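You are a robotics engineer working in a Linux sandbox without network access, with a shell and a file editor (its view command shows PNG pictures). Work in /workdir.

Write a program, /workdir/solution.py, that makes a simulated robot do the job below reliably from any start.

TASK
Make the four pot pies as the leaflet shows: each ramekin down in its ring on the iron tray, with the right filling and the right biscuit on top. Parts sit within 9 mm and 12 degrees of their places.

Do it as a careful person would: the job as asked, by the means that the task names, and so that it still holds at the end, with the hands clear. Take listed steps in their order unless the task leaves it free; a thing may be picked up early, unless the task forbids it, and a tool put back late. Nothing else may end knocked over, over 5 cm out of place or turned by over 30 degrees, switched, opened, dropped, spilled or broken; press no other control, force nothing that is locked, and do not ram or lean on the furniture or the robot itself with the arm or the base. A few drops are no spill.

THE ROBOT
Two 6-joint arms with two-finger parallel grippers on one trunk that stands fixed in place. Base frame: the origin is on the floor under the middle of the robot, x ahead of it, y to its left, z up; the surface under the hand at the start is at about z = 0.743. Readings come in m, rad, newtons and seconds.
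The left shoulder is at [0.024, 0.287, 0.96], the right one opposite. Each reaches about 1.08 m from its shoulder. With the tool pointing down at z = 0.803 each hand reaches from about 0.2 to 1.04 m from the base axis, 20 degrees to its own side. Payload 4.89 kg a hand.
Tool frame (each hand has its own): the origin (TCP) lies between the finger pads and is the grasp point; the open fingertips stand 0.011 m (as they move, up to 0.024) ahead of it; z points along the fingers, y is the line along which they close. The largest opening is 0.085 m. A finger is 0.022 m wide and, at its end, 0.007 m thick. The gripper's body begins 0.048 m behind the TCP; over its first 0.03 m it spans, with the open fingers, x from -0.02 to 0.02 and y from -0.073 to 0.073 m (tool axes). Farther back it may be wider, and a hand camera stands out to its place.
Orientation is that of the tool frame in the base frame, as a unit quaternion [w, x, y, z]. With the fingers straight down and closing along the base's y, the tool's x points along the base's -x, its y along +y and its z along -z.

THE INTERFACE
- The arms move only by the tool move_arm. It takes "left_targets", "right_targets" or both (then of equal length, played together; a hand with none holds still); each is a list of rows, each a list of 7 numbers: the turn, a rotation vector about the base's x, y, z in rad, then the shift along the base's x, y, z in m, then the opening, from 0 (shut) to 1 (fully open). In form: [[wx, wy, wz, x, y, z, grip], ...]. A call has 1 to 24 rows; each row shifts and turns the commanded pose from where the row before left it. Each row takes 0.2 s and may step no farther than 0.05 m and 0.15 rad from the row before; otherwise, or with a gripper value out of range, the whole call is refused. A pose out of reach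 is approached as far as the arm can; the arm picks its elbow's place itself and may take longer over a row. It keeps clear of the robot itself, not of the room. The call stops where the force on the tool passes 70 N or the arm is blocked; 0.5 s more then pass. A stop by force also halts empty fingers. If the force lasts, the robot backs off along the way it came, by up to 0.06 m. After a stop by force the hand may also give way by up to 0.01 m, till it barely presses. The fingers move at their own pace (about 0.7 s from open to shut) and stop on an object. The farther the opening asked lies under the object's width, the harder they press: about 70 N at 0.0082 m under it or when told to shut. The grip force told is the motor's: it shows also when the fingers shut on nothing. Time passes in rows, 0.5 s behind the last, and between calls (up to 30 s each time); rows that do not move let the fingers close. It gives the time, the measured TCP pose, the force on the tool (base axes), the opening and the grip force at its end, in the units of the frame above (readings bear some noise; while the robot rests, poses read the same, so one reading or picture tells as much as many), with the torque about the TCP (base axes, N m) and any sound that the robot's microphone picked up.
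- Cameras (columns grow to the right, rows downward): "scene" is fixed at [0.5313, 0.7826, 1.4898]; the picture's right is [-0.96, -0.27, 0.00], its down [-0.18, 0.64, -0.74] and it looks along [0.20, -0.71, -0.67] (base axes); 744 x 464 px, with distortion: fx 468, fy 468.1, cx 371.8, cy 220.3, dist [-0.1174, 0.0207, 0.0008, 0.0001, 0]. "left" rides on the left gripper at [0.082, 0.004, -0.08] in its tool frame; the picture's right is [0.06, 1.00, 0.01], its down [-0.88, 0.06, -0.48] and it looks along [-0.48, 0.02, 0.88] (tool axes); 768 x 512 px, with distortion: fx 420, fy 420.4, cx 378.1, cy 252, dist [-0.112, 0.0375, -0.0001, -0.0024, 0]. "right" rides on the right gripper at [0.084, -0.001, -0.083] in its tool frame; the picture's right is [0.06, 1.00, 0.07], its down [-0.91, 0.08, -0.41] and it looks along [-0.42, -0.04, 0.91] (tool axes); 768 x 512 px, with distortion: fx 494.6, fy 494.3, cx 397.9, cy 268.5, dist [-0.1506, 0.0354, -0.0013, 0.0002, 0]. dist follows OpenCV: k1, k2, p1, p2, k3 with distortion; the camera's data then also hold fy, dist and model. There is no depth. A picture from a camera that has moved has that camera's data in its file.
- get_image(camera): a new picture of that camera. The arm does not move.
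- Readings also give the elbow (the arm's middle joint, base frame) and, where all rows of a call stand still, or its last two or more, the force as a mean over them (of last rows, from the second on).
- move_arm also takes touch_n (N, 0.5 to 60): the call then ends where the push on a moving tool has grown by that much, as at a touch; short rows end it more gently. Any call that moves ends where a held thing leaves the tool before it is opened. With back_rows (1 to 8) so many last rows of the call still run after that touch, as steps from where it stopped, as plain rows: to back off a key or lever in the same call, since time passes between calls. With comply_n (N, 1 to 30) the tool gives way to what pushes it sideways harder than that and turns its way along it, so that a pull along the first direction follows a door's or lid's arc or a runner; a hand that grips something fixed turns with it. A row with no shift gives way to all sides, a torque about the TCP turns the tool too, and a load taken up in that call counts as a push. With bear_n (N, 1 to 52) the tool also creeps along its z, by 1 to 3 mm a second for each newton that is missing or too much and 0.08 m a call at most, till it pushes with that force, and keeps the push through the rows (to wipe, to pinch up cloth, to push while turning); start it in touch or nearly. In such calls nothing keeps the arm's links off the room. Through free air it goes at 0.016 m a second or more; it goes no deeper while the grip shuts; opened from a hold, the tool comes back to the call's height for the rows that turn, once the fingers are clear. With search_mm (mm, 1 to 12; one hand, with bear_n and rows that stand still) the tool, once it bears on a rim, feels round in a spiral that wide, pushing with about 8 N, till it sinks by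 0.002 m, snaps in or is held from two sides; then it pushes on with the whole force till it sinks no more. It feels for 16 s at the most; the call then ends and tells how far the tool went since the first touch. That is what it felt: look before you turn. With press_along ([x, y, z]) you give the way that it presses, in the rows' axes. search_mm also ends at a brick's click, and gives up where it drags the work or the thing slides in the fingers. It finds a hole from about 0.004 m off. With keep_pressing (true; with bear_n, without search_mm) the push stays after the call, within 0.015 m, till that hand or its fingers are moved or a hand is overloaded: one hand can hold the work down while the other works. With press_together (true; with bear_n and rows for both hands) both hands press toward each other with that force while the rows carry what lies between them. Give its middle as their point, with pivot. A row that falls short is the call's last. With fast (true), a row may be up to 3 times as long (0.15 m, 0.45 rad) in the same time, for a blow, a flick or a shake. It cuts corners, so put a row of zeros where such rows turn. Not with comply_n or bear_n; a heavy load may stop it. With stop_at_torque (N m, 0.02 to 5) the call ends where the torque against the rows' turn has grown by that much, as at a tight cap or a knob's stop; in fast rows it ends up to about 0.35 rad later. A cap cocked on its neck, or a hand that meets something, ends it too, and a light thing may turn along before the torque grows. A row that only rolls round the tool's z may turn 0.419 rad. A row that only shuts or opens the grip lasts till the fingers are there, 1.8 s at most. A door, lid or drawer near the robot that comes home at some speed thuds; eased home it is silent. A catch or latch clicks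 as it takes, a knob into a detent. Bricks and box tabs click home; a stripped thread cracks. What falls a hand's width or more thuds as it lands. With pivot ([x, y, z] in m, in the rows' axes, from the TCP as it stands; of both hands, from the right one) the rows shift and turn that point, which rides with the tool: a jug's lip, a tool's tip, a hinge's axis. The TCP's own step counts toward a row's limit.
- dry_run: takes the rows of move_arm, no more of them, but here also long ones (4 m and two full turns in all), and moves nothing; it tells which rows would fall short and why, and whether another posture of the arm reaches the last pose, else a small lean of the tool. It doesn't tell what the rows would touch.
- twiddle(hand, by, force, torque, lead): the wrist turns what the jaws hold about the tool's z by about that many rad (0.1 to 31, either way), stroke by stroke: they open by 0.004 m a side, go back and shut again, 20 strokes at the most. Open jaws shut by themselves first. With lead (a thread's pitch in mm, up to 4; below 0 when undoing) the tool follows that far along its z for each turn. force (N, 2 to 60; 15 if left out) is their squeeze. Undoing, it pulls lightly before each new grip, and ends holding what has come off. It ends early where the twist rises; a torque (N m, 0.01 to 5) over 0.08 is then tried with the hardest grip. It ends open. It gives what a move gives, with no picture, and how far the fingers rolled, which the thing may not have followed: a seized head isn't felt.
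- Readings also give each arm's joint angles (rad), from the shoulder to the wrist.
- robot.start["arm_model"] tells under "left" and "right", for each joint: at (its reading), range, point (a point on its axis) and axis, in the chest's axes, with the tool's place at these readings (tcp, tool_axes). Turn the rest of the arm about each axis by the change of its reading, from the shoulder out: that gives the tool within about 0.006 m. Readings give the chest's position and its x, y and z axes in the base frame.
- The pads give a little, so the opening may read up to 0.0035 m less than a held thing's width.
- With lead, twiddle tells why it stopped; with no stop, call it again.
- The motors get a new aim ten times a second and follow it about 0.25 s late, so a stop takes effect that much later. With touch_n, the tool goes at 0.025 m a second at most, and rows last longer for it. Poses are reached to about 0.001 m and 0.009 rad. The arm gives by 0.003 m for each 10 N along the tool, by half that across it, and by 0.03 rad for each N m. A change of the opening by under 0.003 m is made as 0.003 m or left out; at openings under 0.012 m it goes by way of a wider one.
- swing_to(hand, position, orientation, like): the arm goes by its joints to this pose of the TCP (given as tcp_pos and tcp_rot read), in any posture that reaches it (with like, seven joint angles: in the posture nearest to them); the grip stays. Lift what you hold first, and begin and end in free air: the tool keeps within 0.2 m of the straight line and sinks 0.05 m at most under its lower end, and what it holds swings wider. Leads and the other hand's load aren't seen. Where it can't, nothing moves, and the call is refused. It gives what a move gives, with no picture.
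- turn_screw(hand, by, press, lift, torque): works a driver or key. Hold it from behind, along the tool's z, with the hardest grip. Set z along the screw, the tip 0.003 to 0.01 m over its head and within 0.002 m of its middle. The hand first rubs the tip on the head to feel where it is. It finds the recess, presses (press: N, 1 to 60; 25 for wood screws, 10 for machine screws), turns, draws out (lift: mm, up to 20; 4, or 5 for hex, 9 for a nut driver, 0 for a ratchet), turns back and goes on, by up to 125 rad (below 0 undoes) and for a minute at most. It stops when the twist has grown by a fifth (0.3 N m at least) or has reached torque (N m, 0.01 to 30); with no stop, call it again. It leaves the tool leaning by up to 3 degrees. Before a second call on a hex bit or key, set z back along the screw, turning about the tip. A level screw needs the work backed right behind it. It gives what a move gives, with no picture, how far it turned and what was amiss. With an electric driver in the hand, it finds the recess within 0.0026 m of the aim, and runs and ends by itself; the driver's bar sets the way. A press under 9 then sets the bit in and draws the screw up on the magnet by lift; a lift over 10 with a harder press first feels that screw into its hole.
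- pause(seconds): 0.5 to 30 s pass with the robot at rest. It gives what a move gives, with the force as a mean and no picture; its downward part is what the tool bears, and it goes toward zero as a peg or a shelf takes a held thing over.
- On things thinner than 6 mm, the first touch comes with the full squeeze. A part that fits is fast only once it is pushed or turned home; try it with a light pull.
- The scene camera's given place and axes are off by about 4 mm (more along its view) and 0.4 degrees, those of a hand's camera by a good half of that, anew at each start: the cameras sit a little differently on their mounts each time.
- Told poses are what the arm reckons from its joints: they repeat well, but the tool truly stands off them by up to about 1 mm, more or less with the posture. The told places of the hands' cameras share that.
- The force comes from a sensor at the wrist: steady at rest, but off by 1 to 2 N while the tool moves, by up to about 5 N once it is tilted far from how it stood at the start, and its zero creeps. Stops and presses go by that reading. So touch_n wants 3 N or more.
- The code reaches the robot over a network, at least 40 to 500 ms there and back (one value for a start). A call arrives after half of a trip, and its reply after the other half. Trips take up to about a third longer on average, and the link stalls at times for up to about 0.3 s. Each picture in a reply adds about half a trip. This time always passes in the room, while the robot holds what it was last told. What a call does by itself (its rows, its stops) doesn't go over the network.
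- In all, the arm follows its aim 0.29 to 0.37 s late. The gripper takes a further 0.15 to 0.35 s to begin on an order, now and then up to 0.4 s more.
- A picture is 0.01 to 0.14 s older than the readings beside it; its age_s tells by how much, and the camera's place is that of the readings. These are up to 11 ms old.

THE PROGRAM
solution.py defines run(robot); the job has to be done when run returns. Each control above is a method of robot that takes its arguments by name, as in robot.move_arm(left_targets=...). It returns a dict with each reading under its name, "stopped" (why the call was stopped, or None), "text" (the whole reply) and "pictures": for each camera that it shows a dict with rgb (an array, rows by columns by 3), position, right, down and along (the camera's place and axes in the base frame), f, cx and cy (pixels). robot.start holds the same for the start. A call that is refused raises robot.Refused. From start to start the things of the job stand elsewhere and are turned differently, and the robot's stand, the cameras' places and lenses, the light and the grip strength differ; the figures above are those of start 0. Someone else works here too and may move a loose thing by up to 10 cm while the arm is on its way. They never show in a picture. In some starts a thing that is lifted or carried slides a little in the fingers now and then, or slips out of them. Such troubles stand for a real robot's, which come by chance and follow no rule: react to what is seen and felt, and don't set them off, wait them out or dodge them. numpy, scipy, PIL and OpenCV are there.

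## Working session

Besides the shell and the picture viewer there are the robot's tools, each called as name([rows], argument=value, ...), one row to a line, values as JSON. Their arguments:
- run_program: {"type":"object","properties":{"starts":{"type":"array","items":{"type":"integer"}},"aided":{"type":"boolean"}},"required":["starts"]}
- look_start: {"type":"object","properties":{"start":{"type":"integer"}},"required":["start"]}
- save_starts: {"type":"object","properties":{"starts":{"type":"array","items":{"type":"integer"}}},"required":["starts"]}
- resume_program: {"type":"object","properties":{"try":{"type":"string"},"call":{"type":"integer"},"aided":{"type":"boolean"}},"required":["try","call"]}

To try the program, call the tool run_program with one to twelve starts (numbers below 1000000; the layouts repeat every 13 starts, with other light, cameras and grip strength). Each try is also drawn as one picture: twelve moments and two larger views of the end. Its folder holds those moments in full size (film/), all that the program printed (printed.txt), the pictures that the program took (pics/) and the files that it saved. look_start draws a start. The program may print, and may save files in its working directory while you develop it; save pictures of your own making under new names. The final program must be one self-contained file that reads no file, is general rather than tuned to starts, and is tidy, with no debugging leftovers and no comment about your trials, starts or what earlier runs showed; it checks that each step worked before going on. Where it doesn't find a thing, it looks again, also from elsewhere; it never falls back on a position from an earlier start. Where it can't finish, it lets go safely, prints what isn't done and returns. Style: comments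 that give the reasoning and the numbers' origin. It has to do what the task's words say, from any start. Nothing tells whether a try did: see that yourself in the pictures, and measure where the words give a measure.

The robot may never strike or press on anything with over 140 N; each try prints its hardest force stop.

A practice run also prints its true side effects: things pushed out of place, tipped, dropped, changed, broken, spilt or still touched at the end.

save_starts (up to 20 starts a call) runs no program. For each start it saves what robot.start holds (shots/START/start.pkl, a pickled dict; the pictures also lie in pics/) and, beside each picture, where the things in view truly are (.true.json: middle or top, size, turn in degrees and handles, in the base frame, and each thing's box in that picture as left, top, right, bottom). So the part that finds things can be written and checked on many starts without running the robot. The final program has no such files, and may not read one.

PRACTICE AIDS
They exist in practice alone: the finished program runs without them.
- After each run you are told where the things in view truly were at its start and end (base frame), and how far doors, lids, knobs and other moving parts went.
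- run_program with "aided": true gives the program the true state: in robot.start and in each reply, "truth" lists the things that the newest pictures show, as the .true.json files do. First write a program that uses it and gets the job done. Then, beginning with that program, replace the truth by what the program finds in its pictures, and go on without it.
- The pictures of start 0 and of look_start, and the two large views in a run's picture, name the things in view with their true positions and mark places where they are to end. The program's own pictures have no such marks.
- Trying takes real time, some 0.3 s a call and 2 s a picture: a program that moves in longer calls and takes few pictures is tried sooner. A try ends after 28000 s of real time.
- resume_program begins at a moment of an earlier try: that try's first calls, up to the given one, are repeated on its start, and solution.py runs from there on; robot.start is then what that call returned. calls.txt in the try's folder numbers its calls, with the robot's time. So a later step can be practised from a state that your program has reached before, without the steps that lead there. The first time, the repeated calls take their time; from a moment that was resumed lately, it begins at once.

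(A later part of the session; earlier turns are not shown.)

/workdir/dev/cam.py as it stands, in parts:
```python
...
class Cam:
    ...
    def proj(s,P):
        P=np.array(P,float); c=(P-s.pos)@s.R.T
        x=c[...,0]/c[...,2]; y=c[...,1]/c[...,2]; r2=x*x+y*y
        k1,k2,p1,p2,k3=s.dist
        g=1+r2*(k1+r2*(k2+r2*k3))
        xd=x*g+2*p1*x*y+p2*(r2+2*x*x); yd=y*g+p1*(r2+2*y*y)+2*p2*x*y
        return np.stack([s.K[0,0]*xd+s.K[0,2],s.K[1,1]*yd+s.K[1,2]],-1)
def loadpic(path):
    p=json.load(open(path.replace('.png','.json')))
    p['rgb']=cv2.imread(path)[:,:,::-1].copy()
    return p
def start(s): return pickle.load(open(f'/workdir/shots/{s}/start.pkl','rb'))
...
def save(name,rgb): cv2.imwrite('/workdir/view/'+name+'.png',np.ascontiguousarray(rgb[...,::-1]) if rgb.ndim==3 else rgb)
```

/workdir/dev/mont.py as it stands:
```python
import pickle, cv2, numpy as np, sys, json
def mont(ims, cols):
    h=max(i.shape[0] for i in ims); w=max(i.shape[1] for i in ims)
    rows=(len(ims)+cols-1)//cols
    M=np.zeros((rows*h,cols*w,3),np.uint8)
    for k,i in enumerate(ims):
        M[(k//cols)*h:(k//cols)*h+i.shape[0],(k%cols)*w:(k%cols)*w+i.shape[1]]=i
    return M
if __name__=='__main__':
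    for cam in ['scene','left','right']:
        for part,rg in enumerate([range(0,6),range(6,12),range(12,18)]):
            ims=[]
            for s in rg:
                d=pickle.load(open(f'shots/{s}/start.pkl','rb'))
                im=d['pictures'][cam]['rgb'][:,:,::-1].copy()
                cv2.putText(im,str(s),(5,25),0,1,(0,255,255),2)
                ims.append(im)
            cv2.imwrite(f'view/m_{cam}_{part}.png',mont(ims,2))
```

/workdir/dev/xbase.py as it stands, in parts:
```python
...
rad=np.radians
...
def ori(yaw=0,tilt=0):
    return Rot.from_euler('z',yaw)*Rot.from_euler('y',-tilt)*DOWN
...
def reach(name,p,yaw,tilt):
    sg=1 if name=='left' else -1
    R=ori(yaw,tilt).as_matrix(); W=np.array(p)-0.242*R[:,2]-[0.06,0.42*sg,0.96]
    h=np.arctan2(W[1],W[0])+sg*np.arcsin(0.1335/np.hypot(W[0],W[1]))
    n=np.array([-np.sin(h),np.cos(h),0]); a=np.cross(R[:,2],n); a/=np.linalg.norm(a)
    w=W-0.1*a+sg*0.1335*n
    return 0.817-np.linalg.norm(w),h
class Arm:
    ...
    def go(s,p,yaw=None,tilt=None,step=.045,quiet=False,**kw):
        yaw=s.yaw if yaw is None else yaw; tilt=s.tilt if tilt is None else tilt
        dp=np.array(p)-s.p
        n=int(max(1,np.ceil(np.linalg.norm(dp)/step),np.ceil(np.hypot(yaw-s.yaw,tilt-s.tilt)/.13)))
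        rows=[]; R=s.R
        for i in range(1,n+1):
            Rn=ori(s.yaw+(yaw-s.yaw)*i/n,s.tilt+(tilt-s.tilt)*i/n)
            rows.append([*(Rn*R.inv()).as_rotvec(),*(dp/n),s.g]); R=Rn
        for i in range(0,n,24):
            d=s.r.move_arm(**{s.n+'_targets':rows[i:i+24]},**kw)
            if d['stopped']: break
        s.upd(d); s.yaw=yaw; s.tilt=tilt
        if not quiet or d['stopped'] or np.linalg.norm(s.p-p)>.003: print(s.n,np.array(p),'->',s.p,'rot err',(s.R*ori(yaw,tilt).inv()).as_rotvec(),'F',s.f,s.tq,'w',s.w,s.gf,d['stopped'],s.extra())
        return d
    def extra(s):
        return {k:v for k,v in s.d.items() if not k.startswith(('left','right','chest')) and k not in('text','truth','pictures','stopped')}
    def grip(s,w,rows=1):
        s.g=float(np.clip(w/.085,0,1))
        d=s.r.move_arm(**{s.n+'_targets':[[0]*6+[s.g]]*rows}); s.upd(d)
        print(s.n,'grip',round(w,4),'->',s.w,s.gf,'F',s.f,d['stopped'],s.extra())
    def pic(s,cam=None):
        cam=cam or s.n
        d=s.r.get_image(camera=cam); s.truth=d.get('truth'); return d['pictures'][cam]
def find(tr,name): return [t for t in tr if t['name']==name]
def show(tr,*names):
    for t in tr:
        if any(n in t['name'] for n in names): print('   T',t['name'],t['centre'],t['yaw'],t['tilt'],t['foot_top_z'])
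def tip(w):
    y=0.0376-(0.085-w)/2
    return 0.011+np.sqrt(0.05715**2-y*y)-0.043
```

View /workdir/view/b.png

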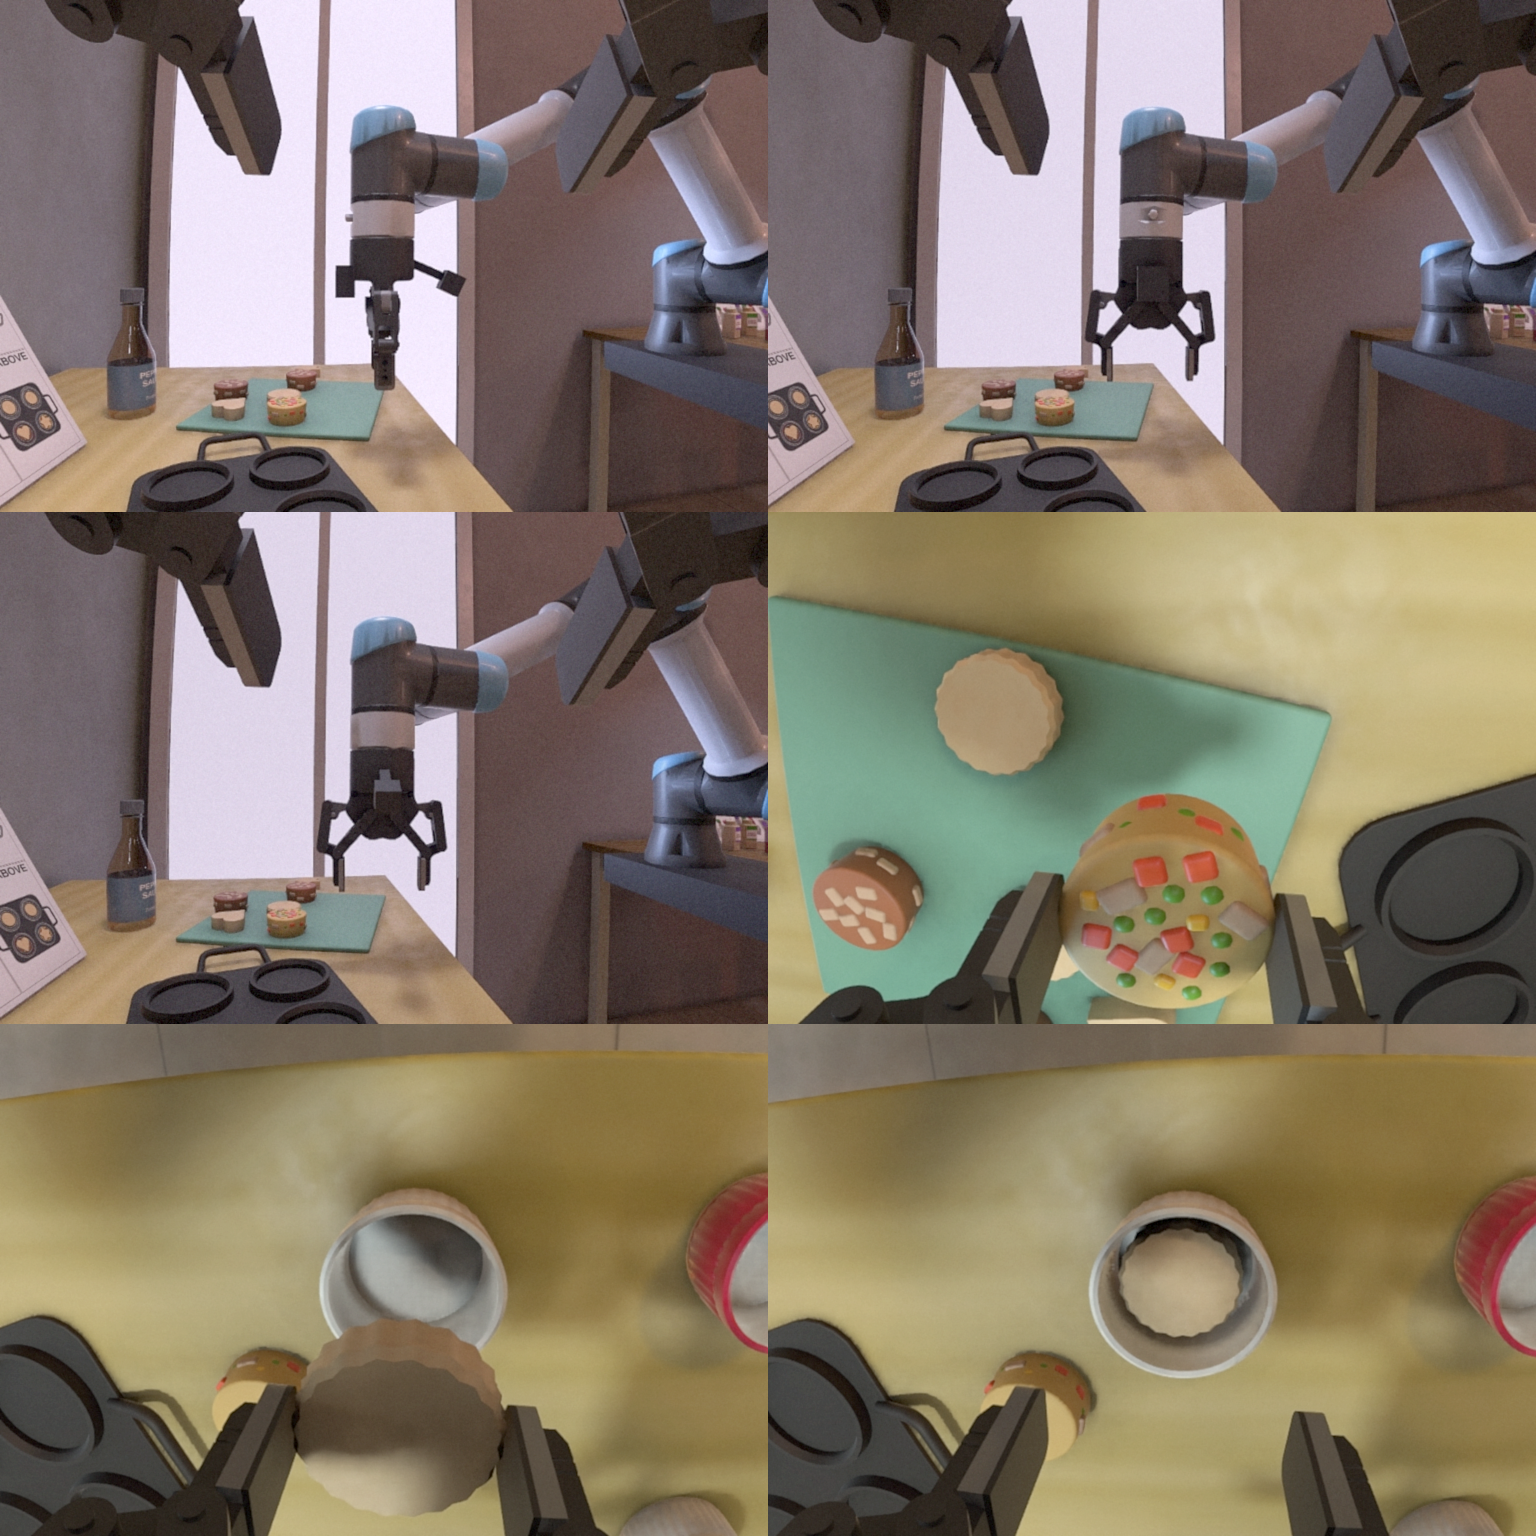

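```bash
cd /workdir/dev; python3 - <<'E'
from cam import *
from mont import mont
ims=[]
for n in ['100','106']:
    c=Cam(loadpic(f'../runs/004_start0/pics/{n}_left.png'))
    U,V=np.meshgrid(np.arange(-0.2,0.12,0.0005),np.arange(0.32,-0.04,-0.0005))
    uv=c.proj(np.stack([0.7206+U,np.full_like(U,-0.1),0.851+V],-1)).astype(np.float32)
    im=cv2.remap(c.rgb,uv[...,0],uv[...,1],cv2.INTER_CUBIC); im=(255*(im/255.)**0.6).astype(np.uint8)
    for k in range(0,720,40):
        cv2.line(im,(k,0),(k,720),(255,0,0) if k==400 else (0,160,0),1); cv2.line(im,(0,k),(720,k),(255,0,0) if k==640 else (0,160,0),1)
    ims.append(im)
save('a',mont(ims,2))
E
cd /workdir; sed -i "s/return {k:v for k,v in s.d.items() if not k.startswith(('left','right','chest'))/return {k:v for k,v in s.d.items() if not k.startswith(('left','right','chest','stop'))/; s/s.gf,d\['stopped'\],s.extra/s.gf,(d['stopped'] or '')[:80],s.extra/" dev/xbase.py
cat dev/xbase.py > solution.py; cat >> solution.py <<'E'
def near(T,name,c): return min(find(T,name),key=lambda t:np.linalg.norm(np.array(t['centre'][:2])-c))
def run(robot):
    L=Arm(robot,'left'); R=Arm(robot,'right'); T=robot.start['truth']; z0=0.743
    R.go([0.5,-0.5,1.1])
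    tray=find(T,'iron pie tray')[0]; a=rad(tray['yaw']); ex=np.array([np.cos(a),np.sin(a)]); ey=np.array([-ex[1],ex[0]])
    rings=[]
    for name,sx,tilt in [('white ramekin',-1,0),('blue ramekin',1,rad(15))]:
        L.grip(0.03)
        ring=np.array(tray['centre'][:2])+sx*0.053*ex-0.050*ey
        c=np.array(find(T,name)[0]['centre'][:2]); off=np.array([-0.012*np.sin(tilt),0.0355])
        zg=0.784-0.022+0.024
        L.go([*(c+off),0.9],0,tilt); L.go([*(c+off),0.83]); L.pic(); c=np.array(near(L.truth,name,c)['centre'][:2])
        L.go([*(c+off),0.83]); L.go([*(c+off),zg],touch_n=5); L.pic(); L.grip(0.0); L.pic()
        L.go([*(c+off),zg+0.07]); L.pic(); show(L.truth,name)
        L.go([*(ring+off),zg+0.07]); L.pic(); show(L.truth,name)
        L.go([*(ring+off),zg+0.025]); L.pic(); L.go([*(ring+off),zg-0.003],step=0.002,touch_n=4); L.pic(); show(L.truth,name,'tray')
        L.grip(0.02); L.go([*(ring+off),zg+0.1]); L.pic(); show(L.truth,name,'tray')
        t=near(L.truth,name,ring); rings.append(np.array(t['centre'][:2])); rim=t['foot_top_z'][1]
    L.go([0.5,0.5,1.1],0,0)
    for name,i,wd,k in [('vegetable filling',0,0.055,0),('gravy filling',0,0.055,1),('round biscuit',1,0.054,0)]:
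        ring=rings[k]
        t=find(T,name)[i]; c=np.array(t['centre'][:2]); top=t['foot_top_z'][1]
        zg=top-0.008+tip(wd)
        R.go([*c,0.88]); R.grip(0.07); R.go([*c,0.82]); R.pic(); c=np.array(near(R.truth,name,c)['centre'][:2]); R.go([*c,0.82]); R.go([*c,zg],touch_n=5)
        for w in [0.057,0.054,0.051,0.048]+([0.045,0] if name!='vegetable filling' else []): R.grip(w)
        R.go([*c,0.86]); R.pic(); show(R.truth,name)
        R.go([*ring,0.86]); R.pic()
        R.go([*ring,rim-0.018+tip(wd)],step=0.003,touch_n=4); R.pic(); show(R.truth,name)
        R.grip(wd+0.003); R.go([*ring,0.88]); R.pic(); show(R.truth,name,'ramekin')
E
```

```text
(no output)
```

View /workdir/view/a.png

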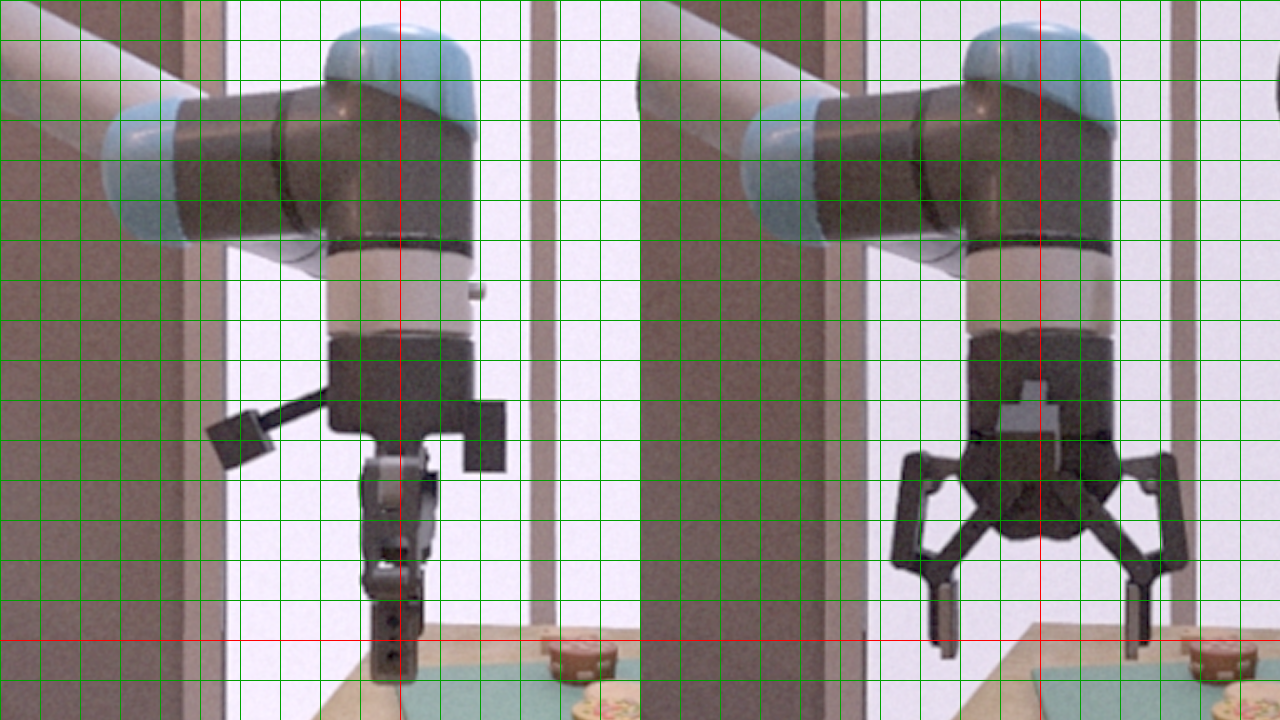

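run_program(starts=[0], aided=true)

```text
start 0: the program ran to its end; ended at 159 s after 103 calls; force stops 0; side effects: pie top2 broken; pie fill4 broken; picture: runs/005_start0/film.png
truly, at the start (base frame, m): iron pie tray middle [0.848, 0.003, 0.754], turned -68.0 degrees; white ramekin middle [0.724, 0.264, 0.764], turned -20.0 degrees; white ramekin middle [0.843, 0.44, 0.764], turned -124.0 degrees; red ramekin middle [0.644, 0.417, 0.764], turned -72.0 degrees; blue ramekin middle [0.928, 0.28, 0.764], turned -74.0 degrees; vegetable filling middle [0.759, -0.216, 0.765], turned 69.0 degrees; gravy filling middle [0.85, -0.381, 0.765], turned 179.0 degrees; gravy filling middle [0.956, -0.309, 0.765], turned -94.0 degrees; vegetable filling middle [0.848, -0.212, 0.765], turned -95.0 degrees; round biscuit middle [0.865, -0.284, 0.76], turned -43.0 degrees; round biscuit middle [0.741, -0.297, 0.76], turned 149.0 degrees; heart biscuit middle [0.932, -0.237, 0.76], turned -29.0 degrees; star biscuit middle [0.849, -0.501, 0.752], turned 67.0 degrees; pastry board middle [0.846, -0.304, 0.747], turned -98.0 degrees
truly, at the end (base frame, m): iron pie tray middle [0.848, 0.003, 0.754], turned -68.0 degrees; white ramekin middle [0.85, -0.357, 0.794], turned -24.0 degrees; white ramekin middle [0.843, 0.44, 0.764], turned -124.0 degrees; red ramekin middle [0.644, 0.417, 0.764], turned -72.0 degrees; blue ramekin middle [0.82, -0.066, 0.768], turned -72.0 degrees; vegetable filling middle [0.85, -0.356, 0.792], turned 67.0 degrees; gravy filling middle [0.956, -0.309, 0.765], turned -94.0 degrees; vegetable filling middle [0.848, -0.212, 0.765], turned -95.0 degrees; round biscuit middle [0.865, -0.284, 0.76], turned -43.0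 degrees; round biscuit middle [1.582, 10.295, -59.988], turned 149.0 degrees; heart biscuit middle [0.932, -0.237, 0.76], turned -29.0 degrees; star biscuit middle [0.849, -0.501, 0.752], turned 67.0 degrees; pastry board middle [0.846, -0.304, 0.747], turned -98.0 degrees; pot pie leaflet middle [1.164, 0.081, 0.874], turned -85.0 degrees; hot sauce bottle middle [1.095, -0.259, 0.839], turned -95.0 degrees
 0.0 F [-0.3  0.5  0.1] None {'time_s': 131.7}
right [ 0.741 -0.297  0.82 ] -> [ 0.7409 -0.2973  0.8198] rot err [ 0.002  0.    -0.002] F [-0.5  0.7 -0.3] [-0.12 -0.07  0.02] w 0.0698 0.1  {'time_s': 133.1}
right [ 0.741 -0.297  0.82 ] -> [ 0.7407 -0.2973  0.8198] rot err [ 0.002  0.    -0.002] F [-0.4  0.8 -0.1] [-0.12 -0.06  0.02] w 0.0698 0.0  {'time_s': 134.4}
right [ 0.741  -0.297   0.7827] -> [ 0.7419 -0.2971  0.7833] rot err [0.002 0.002 0.006] F [-0.4  0.3  0.2] [-0.05 -0.03  0.02] w 0.0698 0.0  {'time_s': 136.8}
right grip 0.057 -> 0.0572 0.0 F [-0.4  0.2  0.2] None {'time_s': 138.2}
right grip 0.054 -> 0.054 0.0 F [-0.4  0.4  0.2] None {'time_s': 139.7}
right grip 0.051 -> 0.0536 12.5 F [-0.3  0.7  0.7] None {'time_s': 141.3}
right grip 0.048 -> 0.0479 0.0 F [-0.4  0.2  0.6] stopped in row 1 (right hand): the held thing left the tool; the commanded pose is now the measured one {'time_s': 142.5, 'heard': 'crash'}
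right grip 0.045 -> 0.0446 0.0 F [-0.4  0.2  0.5] None {'time_s': 144.1}
right grip 0 -> 0.0 59.7 F [-1.5 -0.2  4.9] None {'time_s': 145.9}
right [ 0.741 -0.297  0.86 ] -> [ 0.7408 -0.2965  0.8566] rot err [ 0.002 -0.002  0.006] F [-0.5  0.6 -0.5] [-0.08 -0.05  0.02] w 0.0 56.2 stopped in row 2 (right hand): the held thing left the tool; the commanded pose  {'time_s': 147.0}
   T round biscuit [0.865, -0.284, 0.76] -43.0 0 [0.751, 0.77]
   T round biscuit [1.582, 10.295, -59.988] 149.0 0 [-59.997, -59.979]
right [0.78  0.033 0.86 ] -> [0.7802 0.0331 0.8593] rot err [-0.002  0.002 -0.004] F [-0.6 -0.1 -0.2] [-0.01 -0.1   0.02] w 0.0 56.1  {'time_s': 149.8}
right [0.78   0.033  0.7917] -> [0.78   0.0333 0.7933] rot err [0.002 0.    0.006] F [-0.3  0.3  0.4] [-0.05 -0.03  0.02] w 0.0 56.3  {'time_s': 155.5}
   T round biscuit [0.865, -0.284, 0.76] -43.0 0 [0.751, 0.77]
   T round biscuit [1.582, 10.295, -59.988] 149.0 0 [-59.997, -59.979]
right grip 0.057 -> 0.0572 0.0 F [-0.3  0.3  0.5] None {'time_s': 157.7}
right [0.78  0.033 0.88 ] -> [0.7803 0.0328 0.8799] rot err [ 0.002  0.    -0.004] F [ 0.4  0.2 -0.4] [-0.02  0.05  0.02] w 0.0572 0.1  {'time_s': 158.9}
   T white ramekin [0.85, -0.357, 0.794] -24.0 0 [0.773, 0.815]
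   T white ramekin [0.843, 0.44, 0.764] -124.0 0 [0.743, 0.784]
   T red ramekin [0.644, 0.417, 0.764] -72.0 0 [0.743, 0.784]
   T blue ramekin [0.82, -0.066, 0.768] -72.0 0 [0.748, 0.789]
   T round biscuit [0.865, -0.284, 0.76] -43.0 0 [0.751, 0.77]
   T round biscuit [1.582, 10.295, -59.988] 149.0 0 [-59.997, -59.979]
```

```bash
cd /workdir; sed -e "s/rot err \[[^]]*\]//" -e "s/{'time_s': \([0-9.]*\)/t=\1/" runs/005_start0/printed.txt | grep -v "0.843, 0.44\|0.848, -0.212\|0.956, -0.309\|red ram\|iron pie" | cut -c1-230 | head -82 | awk 'NR>5'
```

```text
left [0.724  0.2995 0.786 ] -> [0.7239 0.2993 0.7868]  F [-0.3  0.2  0.5] [-0.04 -0.04  0.01] w 0.0299 0.1  t=11.1}
left grip 0.0 -> 0.0058 68.4 F [ 0.  -1.2  5.6] None t=13.3}
left [0.724  0.2995 0.856 ] -> [0.7233 0.2999 0.8525]  F [ 0.3  0.  -1.8] [ 0.04  0.04 -0.01] w 0.0058 68.5  t=14.9}
   T white ramekin [0.723, 0.267, 0.827] -21.0 5 [0.802, 0.851]
left [0.7818 0.0689 0.856 ] -> [0.7815 0.0678 0.8566]  F [-0.1  0.2 -1.4] [ 0.01 -0.01  0.  ] w 0.0058 67.6  t=17.4}
   T white ramekin [0.781, 0.035, 0.831] -21.0 4 [0.807, 0.855]
left [0.7818 0.0689 0.811 ] -> [0.7816 0.0698 0.8105]  F [-0.4 -0.1 -1.3] [ 0.07 -0.04  0.01] w 0.0058 67.9  t=19.0}
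left [0.7818 0.0689 0.783 ] -> [0.7817 0.0684 0.796 ]  F [ 0.1 -0.1 -1.5] [-0.02  0.04 -0.01] w 0.0058 68.1 stopped in row 10 (left hand): the force on the tool changed by as much as was a t=22.1}
   T white ramekin [0.781, 0.035, 0.771] -21.0 4 [0.747, 0.795]
left grip 0.02 -> 0.0202 0.0 F [0.1 0.2 0. ] None t=23.9}
left [0.7818 0.0689 0.886 ] -> [0.7817 0.0683 0.885 ]  F [ 0.8  0.2 -0.5] [-0.04  0.11  0.01] w 0.0202 0.1  t=25.1}
   T white ramekin [0.78, 0.033, 0.768] -24.0 0 [0.748, 0.789]
left grip 0.03 -> 0.0299 0.1 F [ 0.3  0.  -0.2] None t=26.9}
left [0.9249 0.3155 0.9   ] -> [0.9252 0.3165 0.9   ]  F [ 0.2  0.8 -0.2] [-0.12  0.   -0.02] w 0.0299 0.1  t=29.1}
left [0.9249 0.3155 0.83  ] -> [0.9243 0.315  0.8308]  F [0.3 0.7 0. ] [-0.09  0.02  0.  ] w 0.0299 0.1  t=30.3}
left [0.9249 0.3155 0.83  ] -> [0.9255 0.3157 0.8299]  F [-0.3  0.6  0.2] [-0.09 -0.07  0.  ] w 0.0299 0.1  t=31.7}
left [0.9249 0.3155 0.786 ] -> [0.9247 0.3152 0.7859]  F [0.2 0.9 0.3] [-0.11  0.03 -0.01] w 0.0299 0.1  t=34.2}
left grip 0.0 -> 0.0065 69.2 F [0.5 0.1 3.7] None t=36.2}
left [0.9249 0.3155 0.856 ] -> [0.9242 0.3155 0.8536]  F [ 0.1  0.9 -1.6] [-0.08 -0.01 -0.02] w 0.0065 68.6  t=37.8}
   T blue ramekin [0.928, 0.283, 0.829] -74.0 4 [0.806, 0.853]
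left [ 0.8184 -0.0294  0.856 ] -> [ 0.8178 -0.0295  0.8563]  F [ 0.4  1.1 -1.7] [-0.1   0.02 -0.03] w 0.0065 69.0  t=40.8}
   T blue ramekin [0.821, -0.062, 0.833] -74.0 3 [0.81, 0.856]
left [ 0.8184 -0.0294  0.811 ] -> [ 0.8185 -0.0289  0.8119]  F [ 0.5  0.9 -1. ] [-0.08  0.07 -0.01] w 0.0065 69.1  t=42.3}
left [ 0.8184 -0.0294  0.783 ] -> [ 0.8185 -0.0298  0.7966]  F [ 0.4 -0.2 -1.2] [-0.18 -0.02 -0.02] w 0.0065 69.1 stopped in row 11 (left hand): the force on the tool changed by as much as was a t=45.6}
   T blue ramekin [0.822, -0.063, 0.773] -74.0 3 [0.75, 0.796]
left grip 0.02 -> 0.0202 0.2 F [0.1 1.  0.1] None t=47.3}
left [ 0.8184 -0.0294  0.886 ] -> [ 0.8186 -0.0295  0.886 ]  F [ 0.   1.  -0.5] [-0.14 -0.05 -0.03] w 0.0202 0.0  t=48.7}
   T blue ramekin [0.821, -0.066, 0.768] -71.0 0 [0.748, 0.789]
left [0.5 0.5 1.1] -> [0.4998 0.4999 1.1005]  F [ 0.6  0.3 -0.2] [-0.02  0.09 -0.02] w 0.0202 0.1  t=52.9}
right [ 0.759 -0.216  0.88 ] -> [ 0.7595 -0.2173  0.8801]  F [-0.5  0.3 -0.5] [-0.04 -0.06  0.01] w 0.0853 0.1  t=56.5}
right grip 0.07 -> 0.0706 0.1 F [-0.1 -0.1 -0.1] None t=58.8}
right [ 0.759 -0.216  0.82 ] -> [ 0.7594 -0.2154  0.8198]  F [-0.2  0.2  0.6] [-0.02 -0.03  0.03] w 0.0706 0.1  t=60.0}
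right [ 0.759 -0.216  0.82 ] -> [ 0.7587 -0.2166  0.8198]  F [-0.1  0.1  0.2] [ 0.   -0.01  0.01] w 0.0706 0.1  t=61.4}
right [ 0.759  -0.216   0.7905] -> [ 0.7587 -0.2156  0.7905]  F [-0.3  0.5  0.5] [-0.07 -0.04  0.01] w 0.0706 0.1  t=63.3}
right grip 0.057 -> 0.0572 0.0 F [-0.3  0.4  0.2] None t=64.8}
right grip 0.054 -> 0.0544 0.6 F [-0.2  0.4  0.7] None t=66.3}
right grip 0.051 -> 0.0515 1.8 F [-0.5  0.6  1.7] None t=67.7}
right grip 0.048 -> 0.049 3.3 F [-0.8  0.4  4. ] None t=68.9}
right [ 0.759 -0.216  0.86 ] -> [ 0.7594 -0.2164  0.8584]  F [ 0.2  0.  -1.3] [0.   0.04 0.01] w 0.0482 3.2  t=70.1}
   T vegetable filling [0.759, -0.217, 0.832] 69.0 0 [0.818, 0.846]
right [0.78  0.033 0.86 ] -> [0.7797 0.0335 0.8613]  F [-0.3  0.1 -0.9] [ 0.   -0.04  0.01] w 0.0482 2.3  t=73.4}
right [0.78   0.033  0.7915] -> [0.78   0.0337 0.8047]  F [-0.2  0.8  1. ] [-0.1  -0.02  0.01] w 0.0482 3.3 stopped in row 22 (right hand): the force on the tool changed by as much as was  t=79.0}
   T vegetable filling [0.78, 0.033, 0.778] 69.0 0 [0.764, 0.792]
right grip 0.058 -> 0.0587 0.0 F [-0.4  0.3 -1.7] None t=80.7}
right [0.78  0.033 0.88 ] -> [0.7793 0.0332 0.8795]  F [-0.2  0.6 -2.6] [-0.08 -0.02  0.02] w 0.0587 0.1  t=82.0}
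   T white ramekin [0.78, 0.032, 0.846] -24.0 0 [0.825, 0.867]
   T blue ramekin [0.821, -0.066, 0.768] -71.0 0 [0.748, 0.789]
   T vegetable filling [0.78, 0.032, 0.855] 68.0 1 [0.84, 0.869]
right [ 0.85  -0.381  0.88 ] -> [ 0.8501 -0.3808  0.8813]  F [-0.4  1.4 -2.1] [-0.19 -0.05  0.02] w 0.0587 0.1  t=85.1}
right grip 0.07 -> 0.0713 0.0 F [-0.3  0.5 -1.8] None t=86.7}
right [ 0.85  -0.381  0.82 ] -> [ 0.8512 -0.3814  0.8248]  F [-0.8  0.   7.4] [-0.11 -0.11  0.02] w 0.0698 0.6  t=88.6}
right [ 0.85  -0.381  0.82 ] -> [ 0.8502 -0.3813  0.8224]  F [-0.9 -0.6 13. ] [-0.23 -0.06  0.02] w 0.0698 3.2  t=89.9}
right [ 0.85   -0.381   0.7905] -> [ 0.8498 -0.3814  0.8236]  F [-1.3  0.3  8.6] [-0.01 -0.05 -0.03] w 0.0637 9.6 stopped in row 1 (right hand): the force on the tool changed by as much as was a t=91.2}
right grip 0.057 -> 0.0576 0.2 F [-0.8 -0.1  7.6] None t=97.0}
right grip 0.054 -> 0.054 0.8 F [0.1 0.4 9.2] None t=98.4}
right grip 0.051 -> 0.0511 0.0 F [-0.3  0.3  8.6] None t=104.2}
right grip 0.048 -> 0.0482 0.8 F [-0.3 -0.1  9.9] None t=110.0}
right grip 0.045 -> 0.0443 0.7 F [-0.1  0.2  9.7] None t=111.4}
right grip 0 -> 0.0 52.7 F [-0.1 -1.7 12.5] None t=113.2}
right [ 0.85  -0.381  0.86 ] -> [ 0.8494 -0.3795  0.8516]  F [-0.5  0.  -0.8] [-0.02 -0.08  0.02] w 0.0 52.1  t=114.2}
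   T gravy filling [0.85, -0.381, 0.762] 179.0 0 [0.748, 0.775]
right [ 0.821 -0.066  0.86 ] -> [ 0.8207 -0.0678  0.8608]  F [-0.7  0.   0.2] [-0.01 -0.09  0.01] w 0.0 52.1  t=117.6}
right [ 0.821  -0.066   0.7915] -> [ 0.8198 -0.0643  0.7913]  F [-0.2  0.1 -0.1] [-0.01 -0.04  0.02] w 0.0 52.3  t=124.4}
   T gravy filling [0.85, -0.381, 0.762] 179.0 0 [0.748, 0.776]
right grip 0.058 -> 0.0587 0.0 F [-0.4  0.4  0.8] None t=126.6}
right [ 0.821 -0.066  0.88 ] -> [ 0.8213 -0.0664  0.8788]  F [-0.7  0.5 -0.5] [-0.07 -0.09  0.01] w 0.058 0.0  t=127.8}
   T white ramekin [0.85, -0.357, 0.794] -24.0 0 [0.773, 0.815]
   T blue ramekin [0.82, -0.066, 0.768] -72.0 0 [0.748, 0.789]
   T gravy filling [0.85, -0.381, 0.762] 179.0 0 [0.748, 0.776]
right [ 0.741 -0.297  0.88 ] -> [ 0.7403 -0.2971  0.8806]  F [-0.4  0.3  0.3] [-0.04 -0.03  0.03] w 0.058 0.1  t=130.2}
right grip 0.07 -> 0.0698 0.0 F [-0.3  0.5  0.1] None t=131.7}
right [ 0.741 -0.297  0.82 ] -> [ 0.7409 -0.2973  0.8198]  F [-0.5  0.7 -0.3] [-0.12 -0.07  0.02] w 0.0698 0.1  t=133.1}
right [ 0.741 -0.297  0.82 ] -> [ 0.7407 -0.2973  0.8198]  F [-0.4  0.8 -0.1] [-0.12 -0.06  0.02] w 0.0698 0.0  t=134.4}
right [ 0.741  -0.297   0.7827] -> [ 0.7419 -0.2971  0.7833]  F [-0.4  0.3  0.2] [-0.05 -0.03  0.02] w 0.0698 0.0  t=136.8}
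right grip 0.057 -> 0.0572 0.0 F [-0.4  0.2  0.2] None t=138.2}
right grip 0.054 -> 0.054 0.0 F [-0.4  0.4  0.2] None t=139.7}
right grip 0.051 -> 0.0536 12.5 F [-0.3  0.7  0.7] None t=141.3}
```

```bash
cd /workdir; df -h . | tail -1
cat dev/xbase.py > solution.py; cat >> solution.py <<'E'
def run(robot):
    L=Arm(robot,'left'); R=Arm(robot,'right'); meta=[]; T={}
    def shot(A,tag):
        A.pic(); meta.append(dict(tag=tag,hand=A.n,p=A.p,R=A.R.as_matrix(),w=A.w,truth=A.truth))
        for t in A.truth: T[(t['name'],tuple(np.round(t['centre'],2)))]=t
    def park(A):
        A.go([*A.p[:2],max(A.p[2],1.0)],quiet=True); A.go([0.5,0.5 if A is L else -0.5,1.12],0,0,quiet=True)
    R.go([0.5,-0.5,1.12],quiet=True)
    for A,sg in ((L,1),(R,-1)):
        A.go([*A.p[:2],1.1],quiet=True)
        for x,y,t in [(0.72,0.56,-18),(0.72,0.32,-18),(0.70,0.08,-18),(0.80,0.08,8),(0.86,0.32,5),(0.86,0.56,5)]:
            A.go([x,y*sg,1.09],0,rad(t),quiet=True); shot(A,'survey')
        A.go([0.75,0.15*sg,1.09],rad(-10*sg),rad(30),quiet=True); shot(A,'far')
        park(A)
    TT=list(T.values()); z0=find(TT,'pastry board')[0]['foot_top_z'][0]
    job=('ramekin','filling','biscuit','tray','board','leaflet')
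    obs=[t for t in TT if not any(j in t['name'] for j in job)]
    lf=find(TT,'pot pie leaflet')[0]; tray=find(TT,'iron pie tray')[0]
    def look(A,P,dist,tag,tilts):
        sg=1 if A is L else -1
        yaw=np.arctan2(P[1]-0.42*sg,P[0]-0.06)*0.8
        for t in tilts:
            p=np.array(P)-dist*ori(yaw,rad(t)).as_matrix()[:,2]
            if reach(A.n,p,yaw,rad(t))[0]>0.02:
                A.go(p,yaw,rad(t),quiet=True); shot(A,tag); return
    for A,sg in ((L,1),(R,-1)):
        if lf['centre'][1]*sg>=0:
            yaw=rad(lf['yaw']+90); f=np.array([np.cos(yaw),np.sin(yaw),0])
            for back in (0.26,0.22):
                p=np.array(lf['centre'])-back*f+[0,0,0.16]
                while reach(A.n,p,yaw,rad(35))[0]<0.015: p-=0.01*f
                A.go(p,yaw,rad(35),quiet=True); shot(A,'leaflet')
        A.go([0.75,0.15*sg,1.05],0,0,quiet=True)
        look(A,np.array(tray['centre'])-[0.02,0,0],0.2,'tray',range(-10,35,5))
        seen=set()
        for t in sorted(TT,key=lambda t:abs(t['centre'][1])):
            c=np.array(t['centre'])
            if not any(j in t['name'] for j in job[:3]) or c[1]*sg<0 or t['name'] in seen: continue
            if any(np.linalg.norm(c[:2]-o['centre'][:2])<0.2 and o['size'][2]>0.115 for o in obs): continue
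            seen.add(t['name']); look(A,[c[0],c[1],z0+0.05],0.095,t['name'],range(0,35,5))
        park(A)
    pickle.dump(meta,open('meta.pkl','wb'))
    print([(o['name'],o['centre'][:2],o['size']) for o in obs])
E
```

```text
/dev/vda        252G  1.6G   80G   2% /
```

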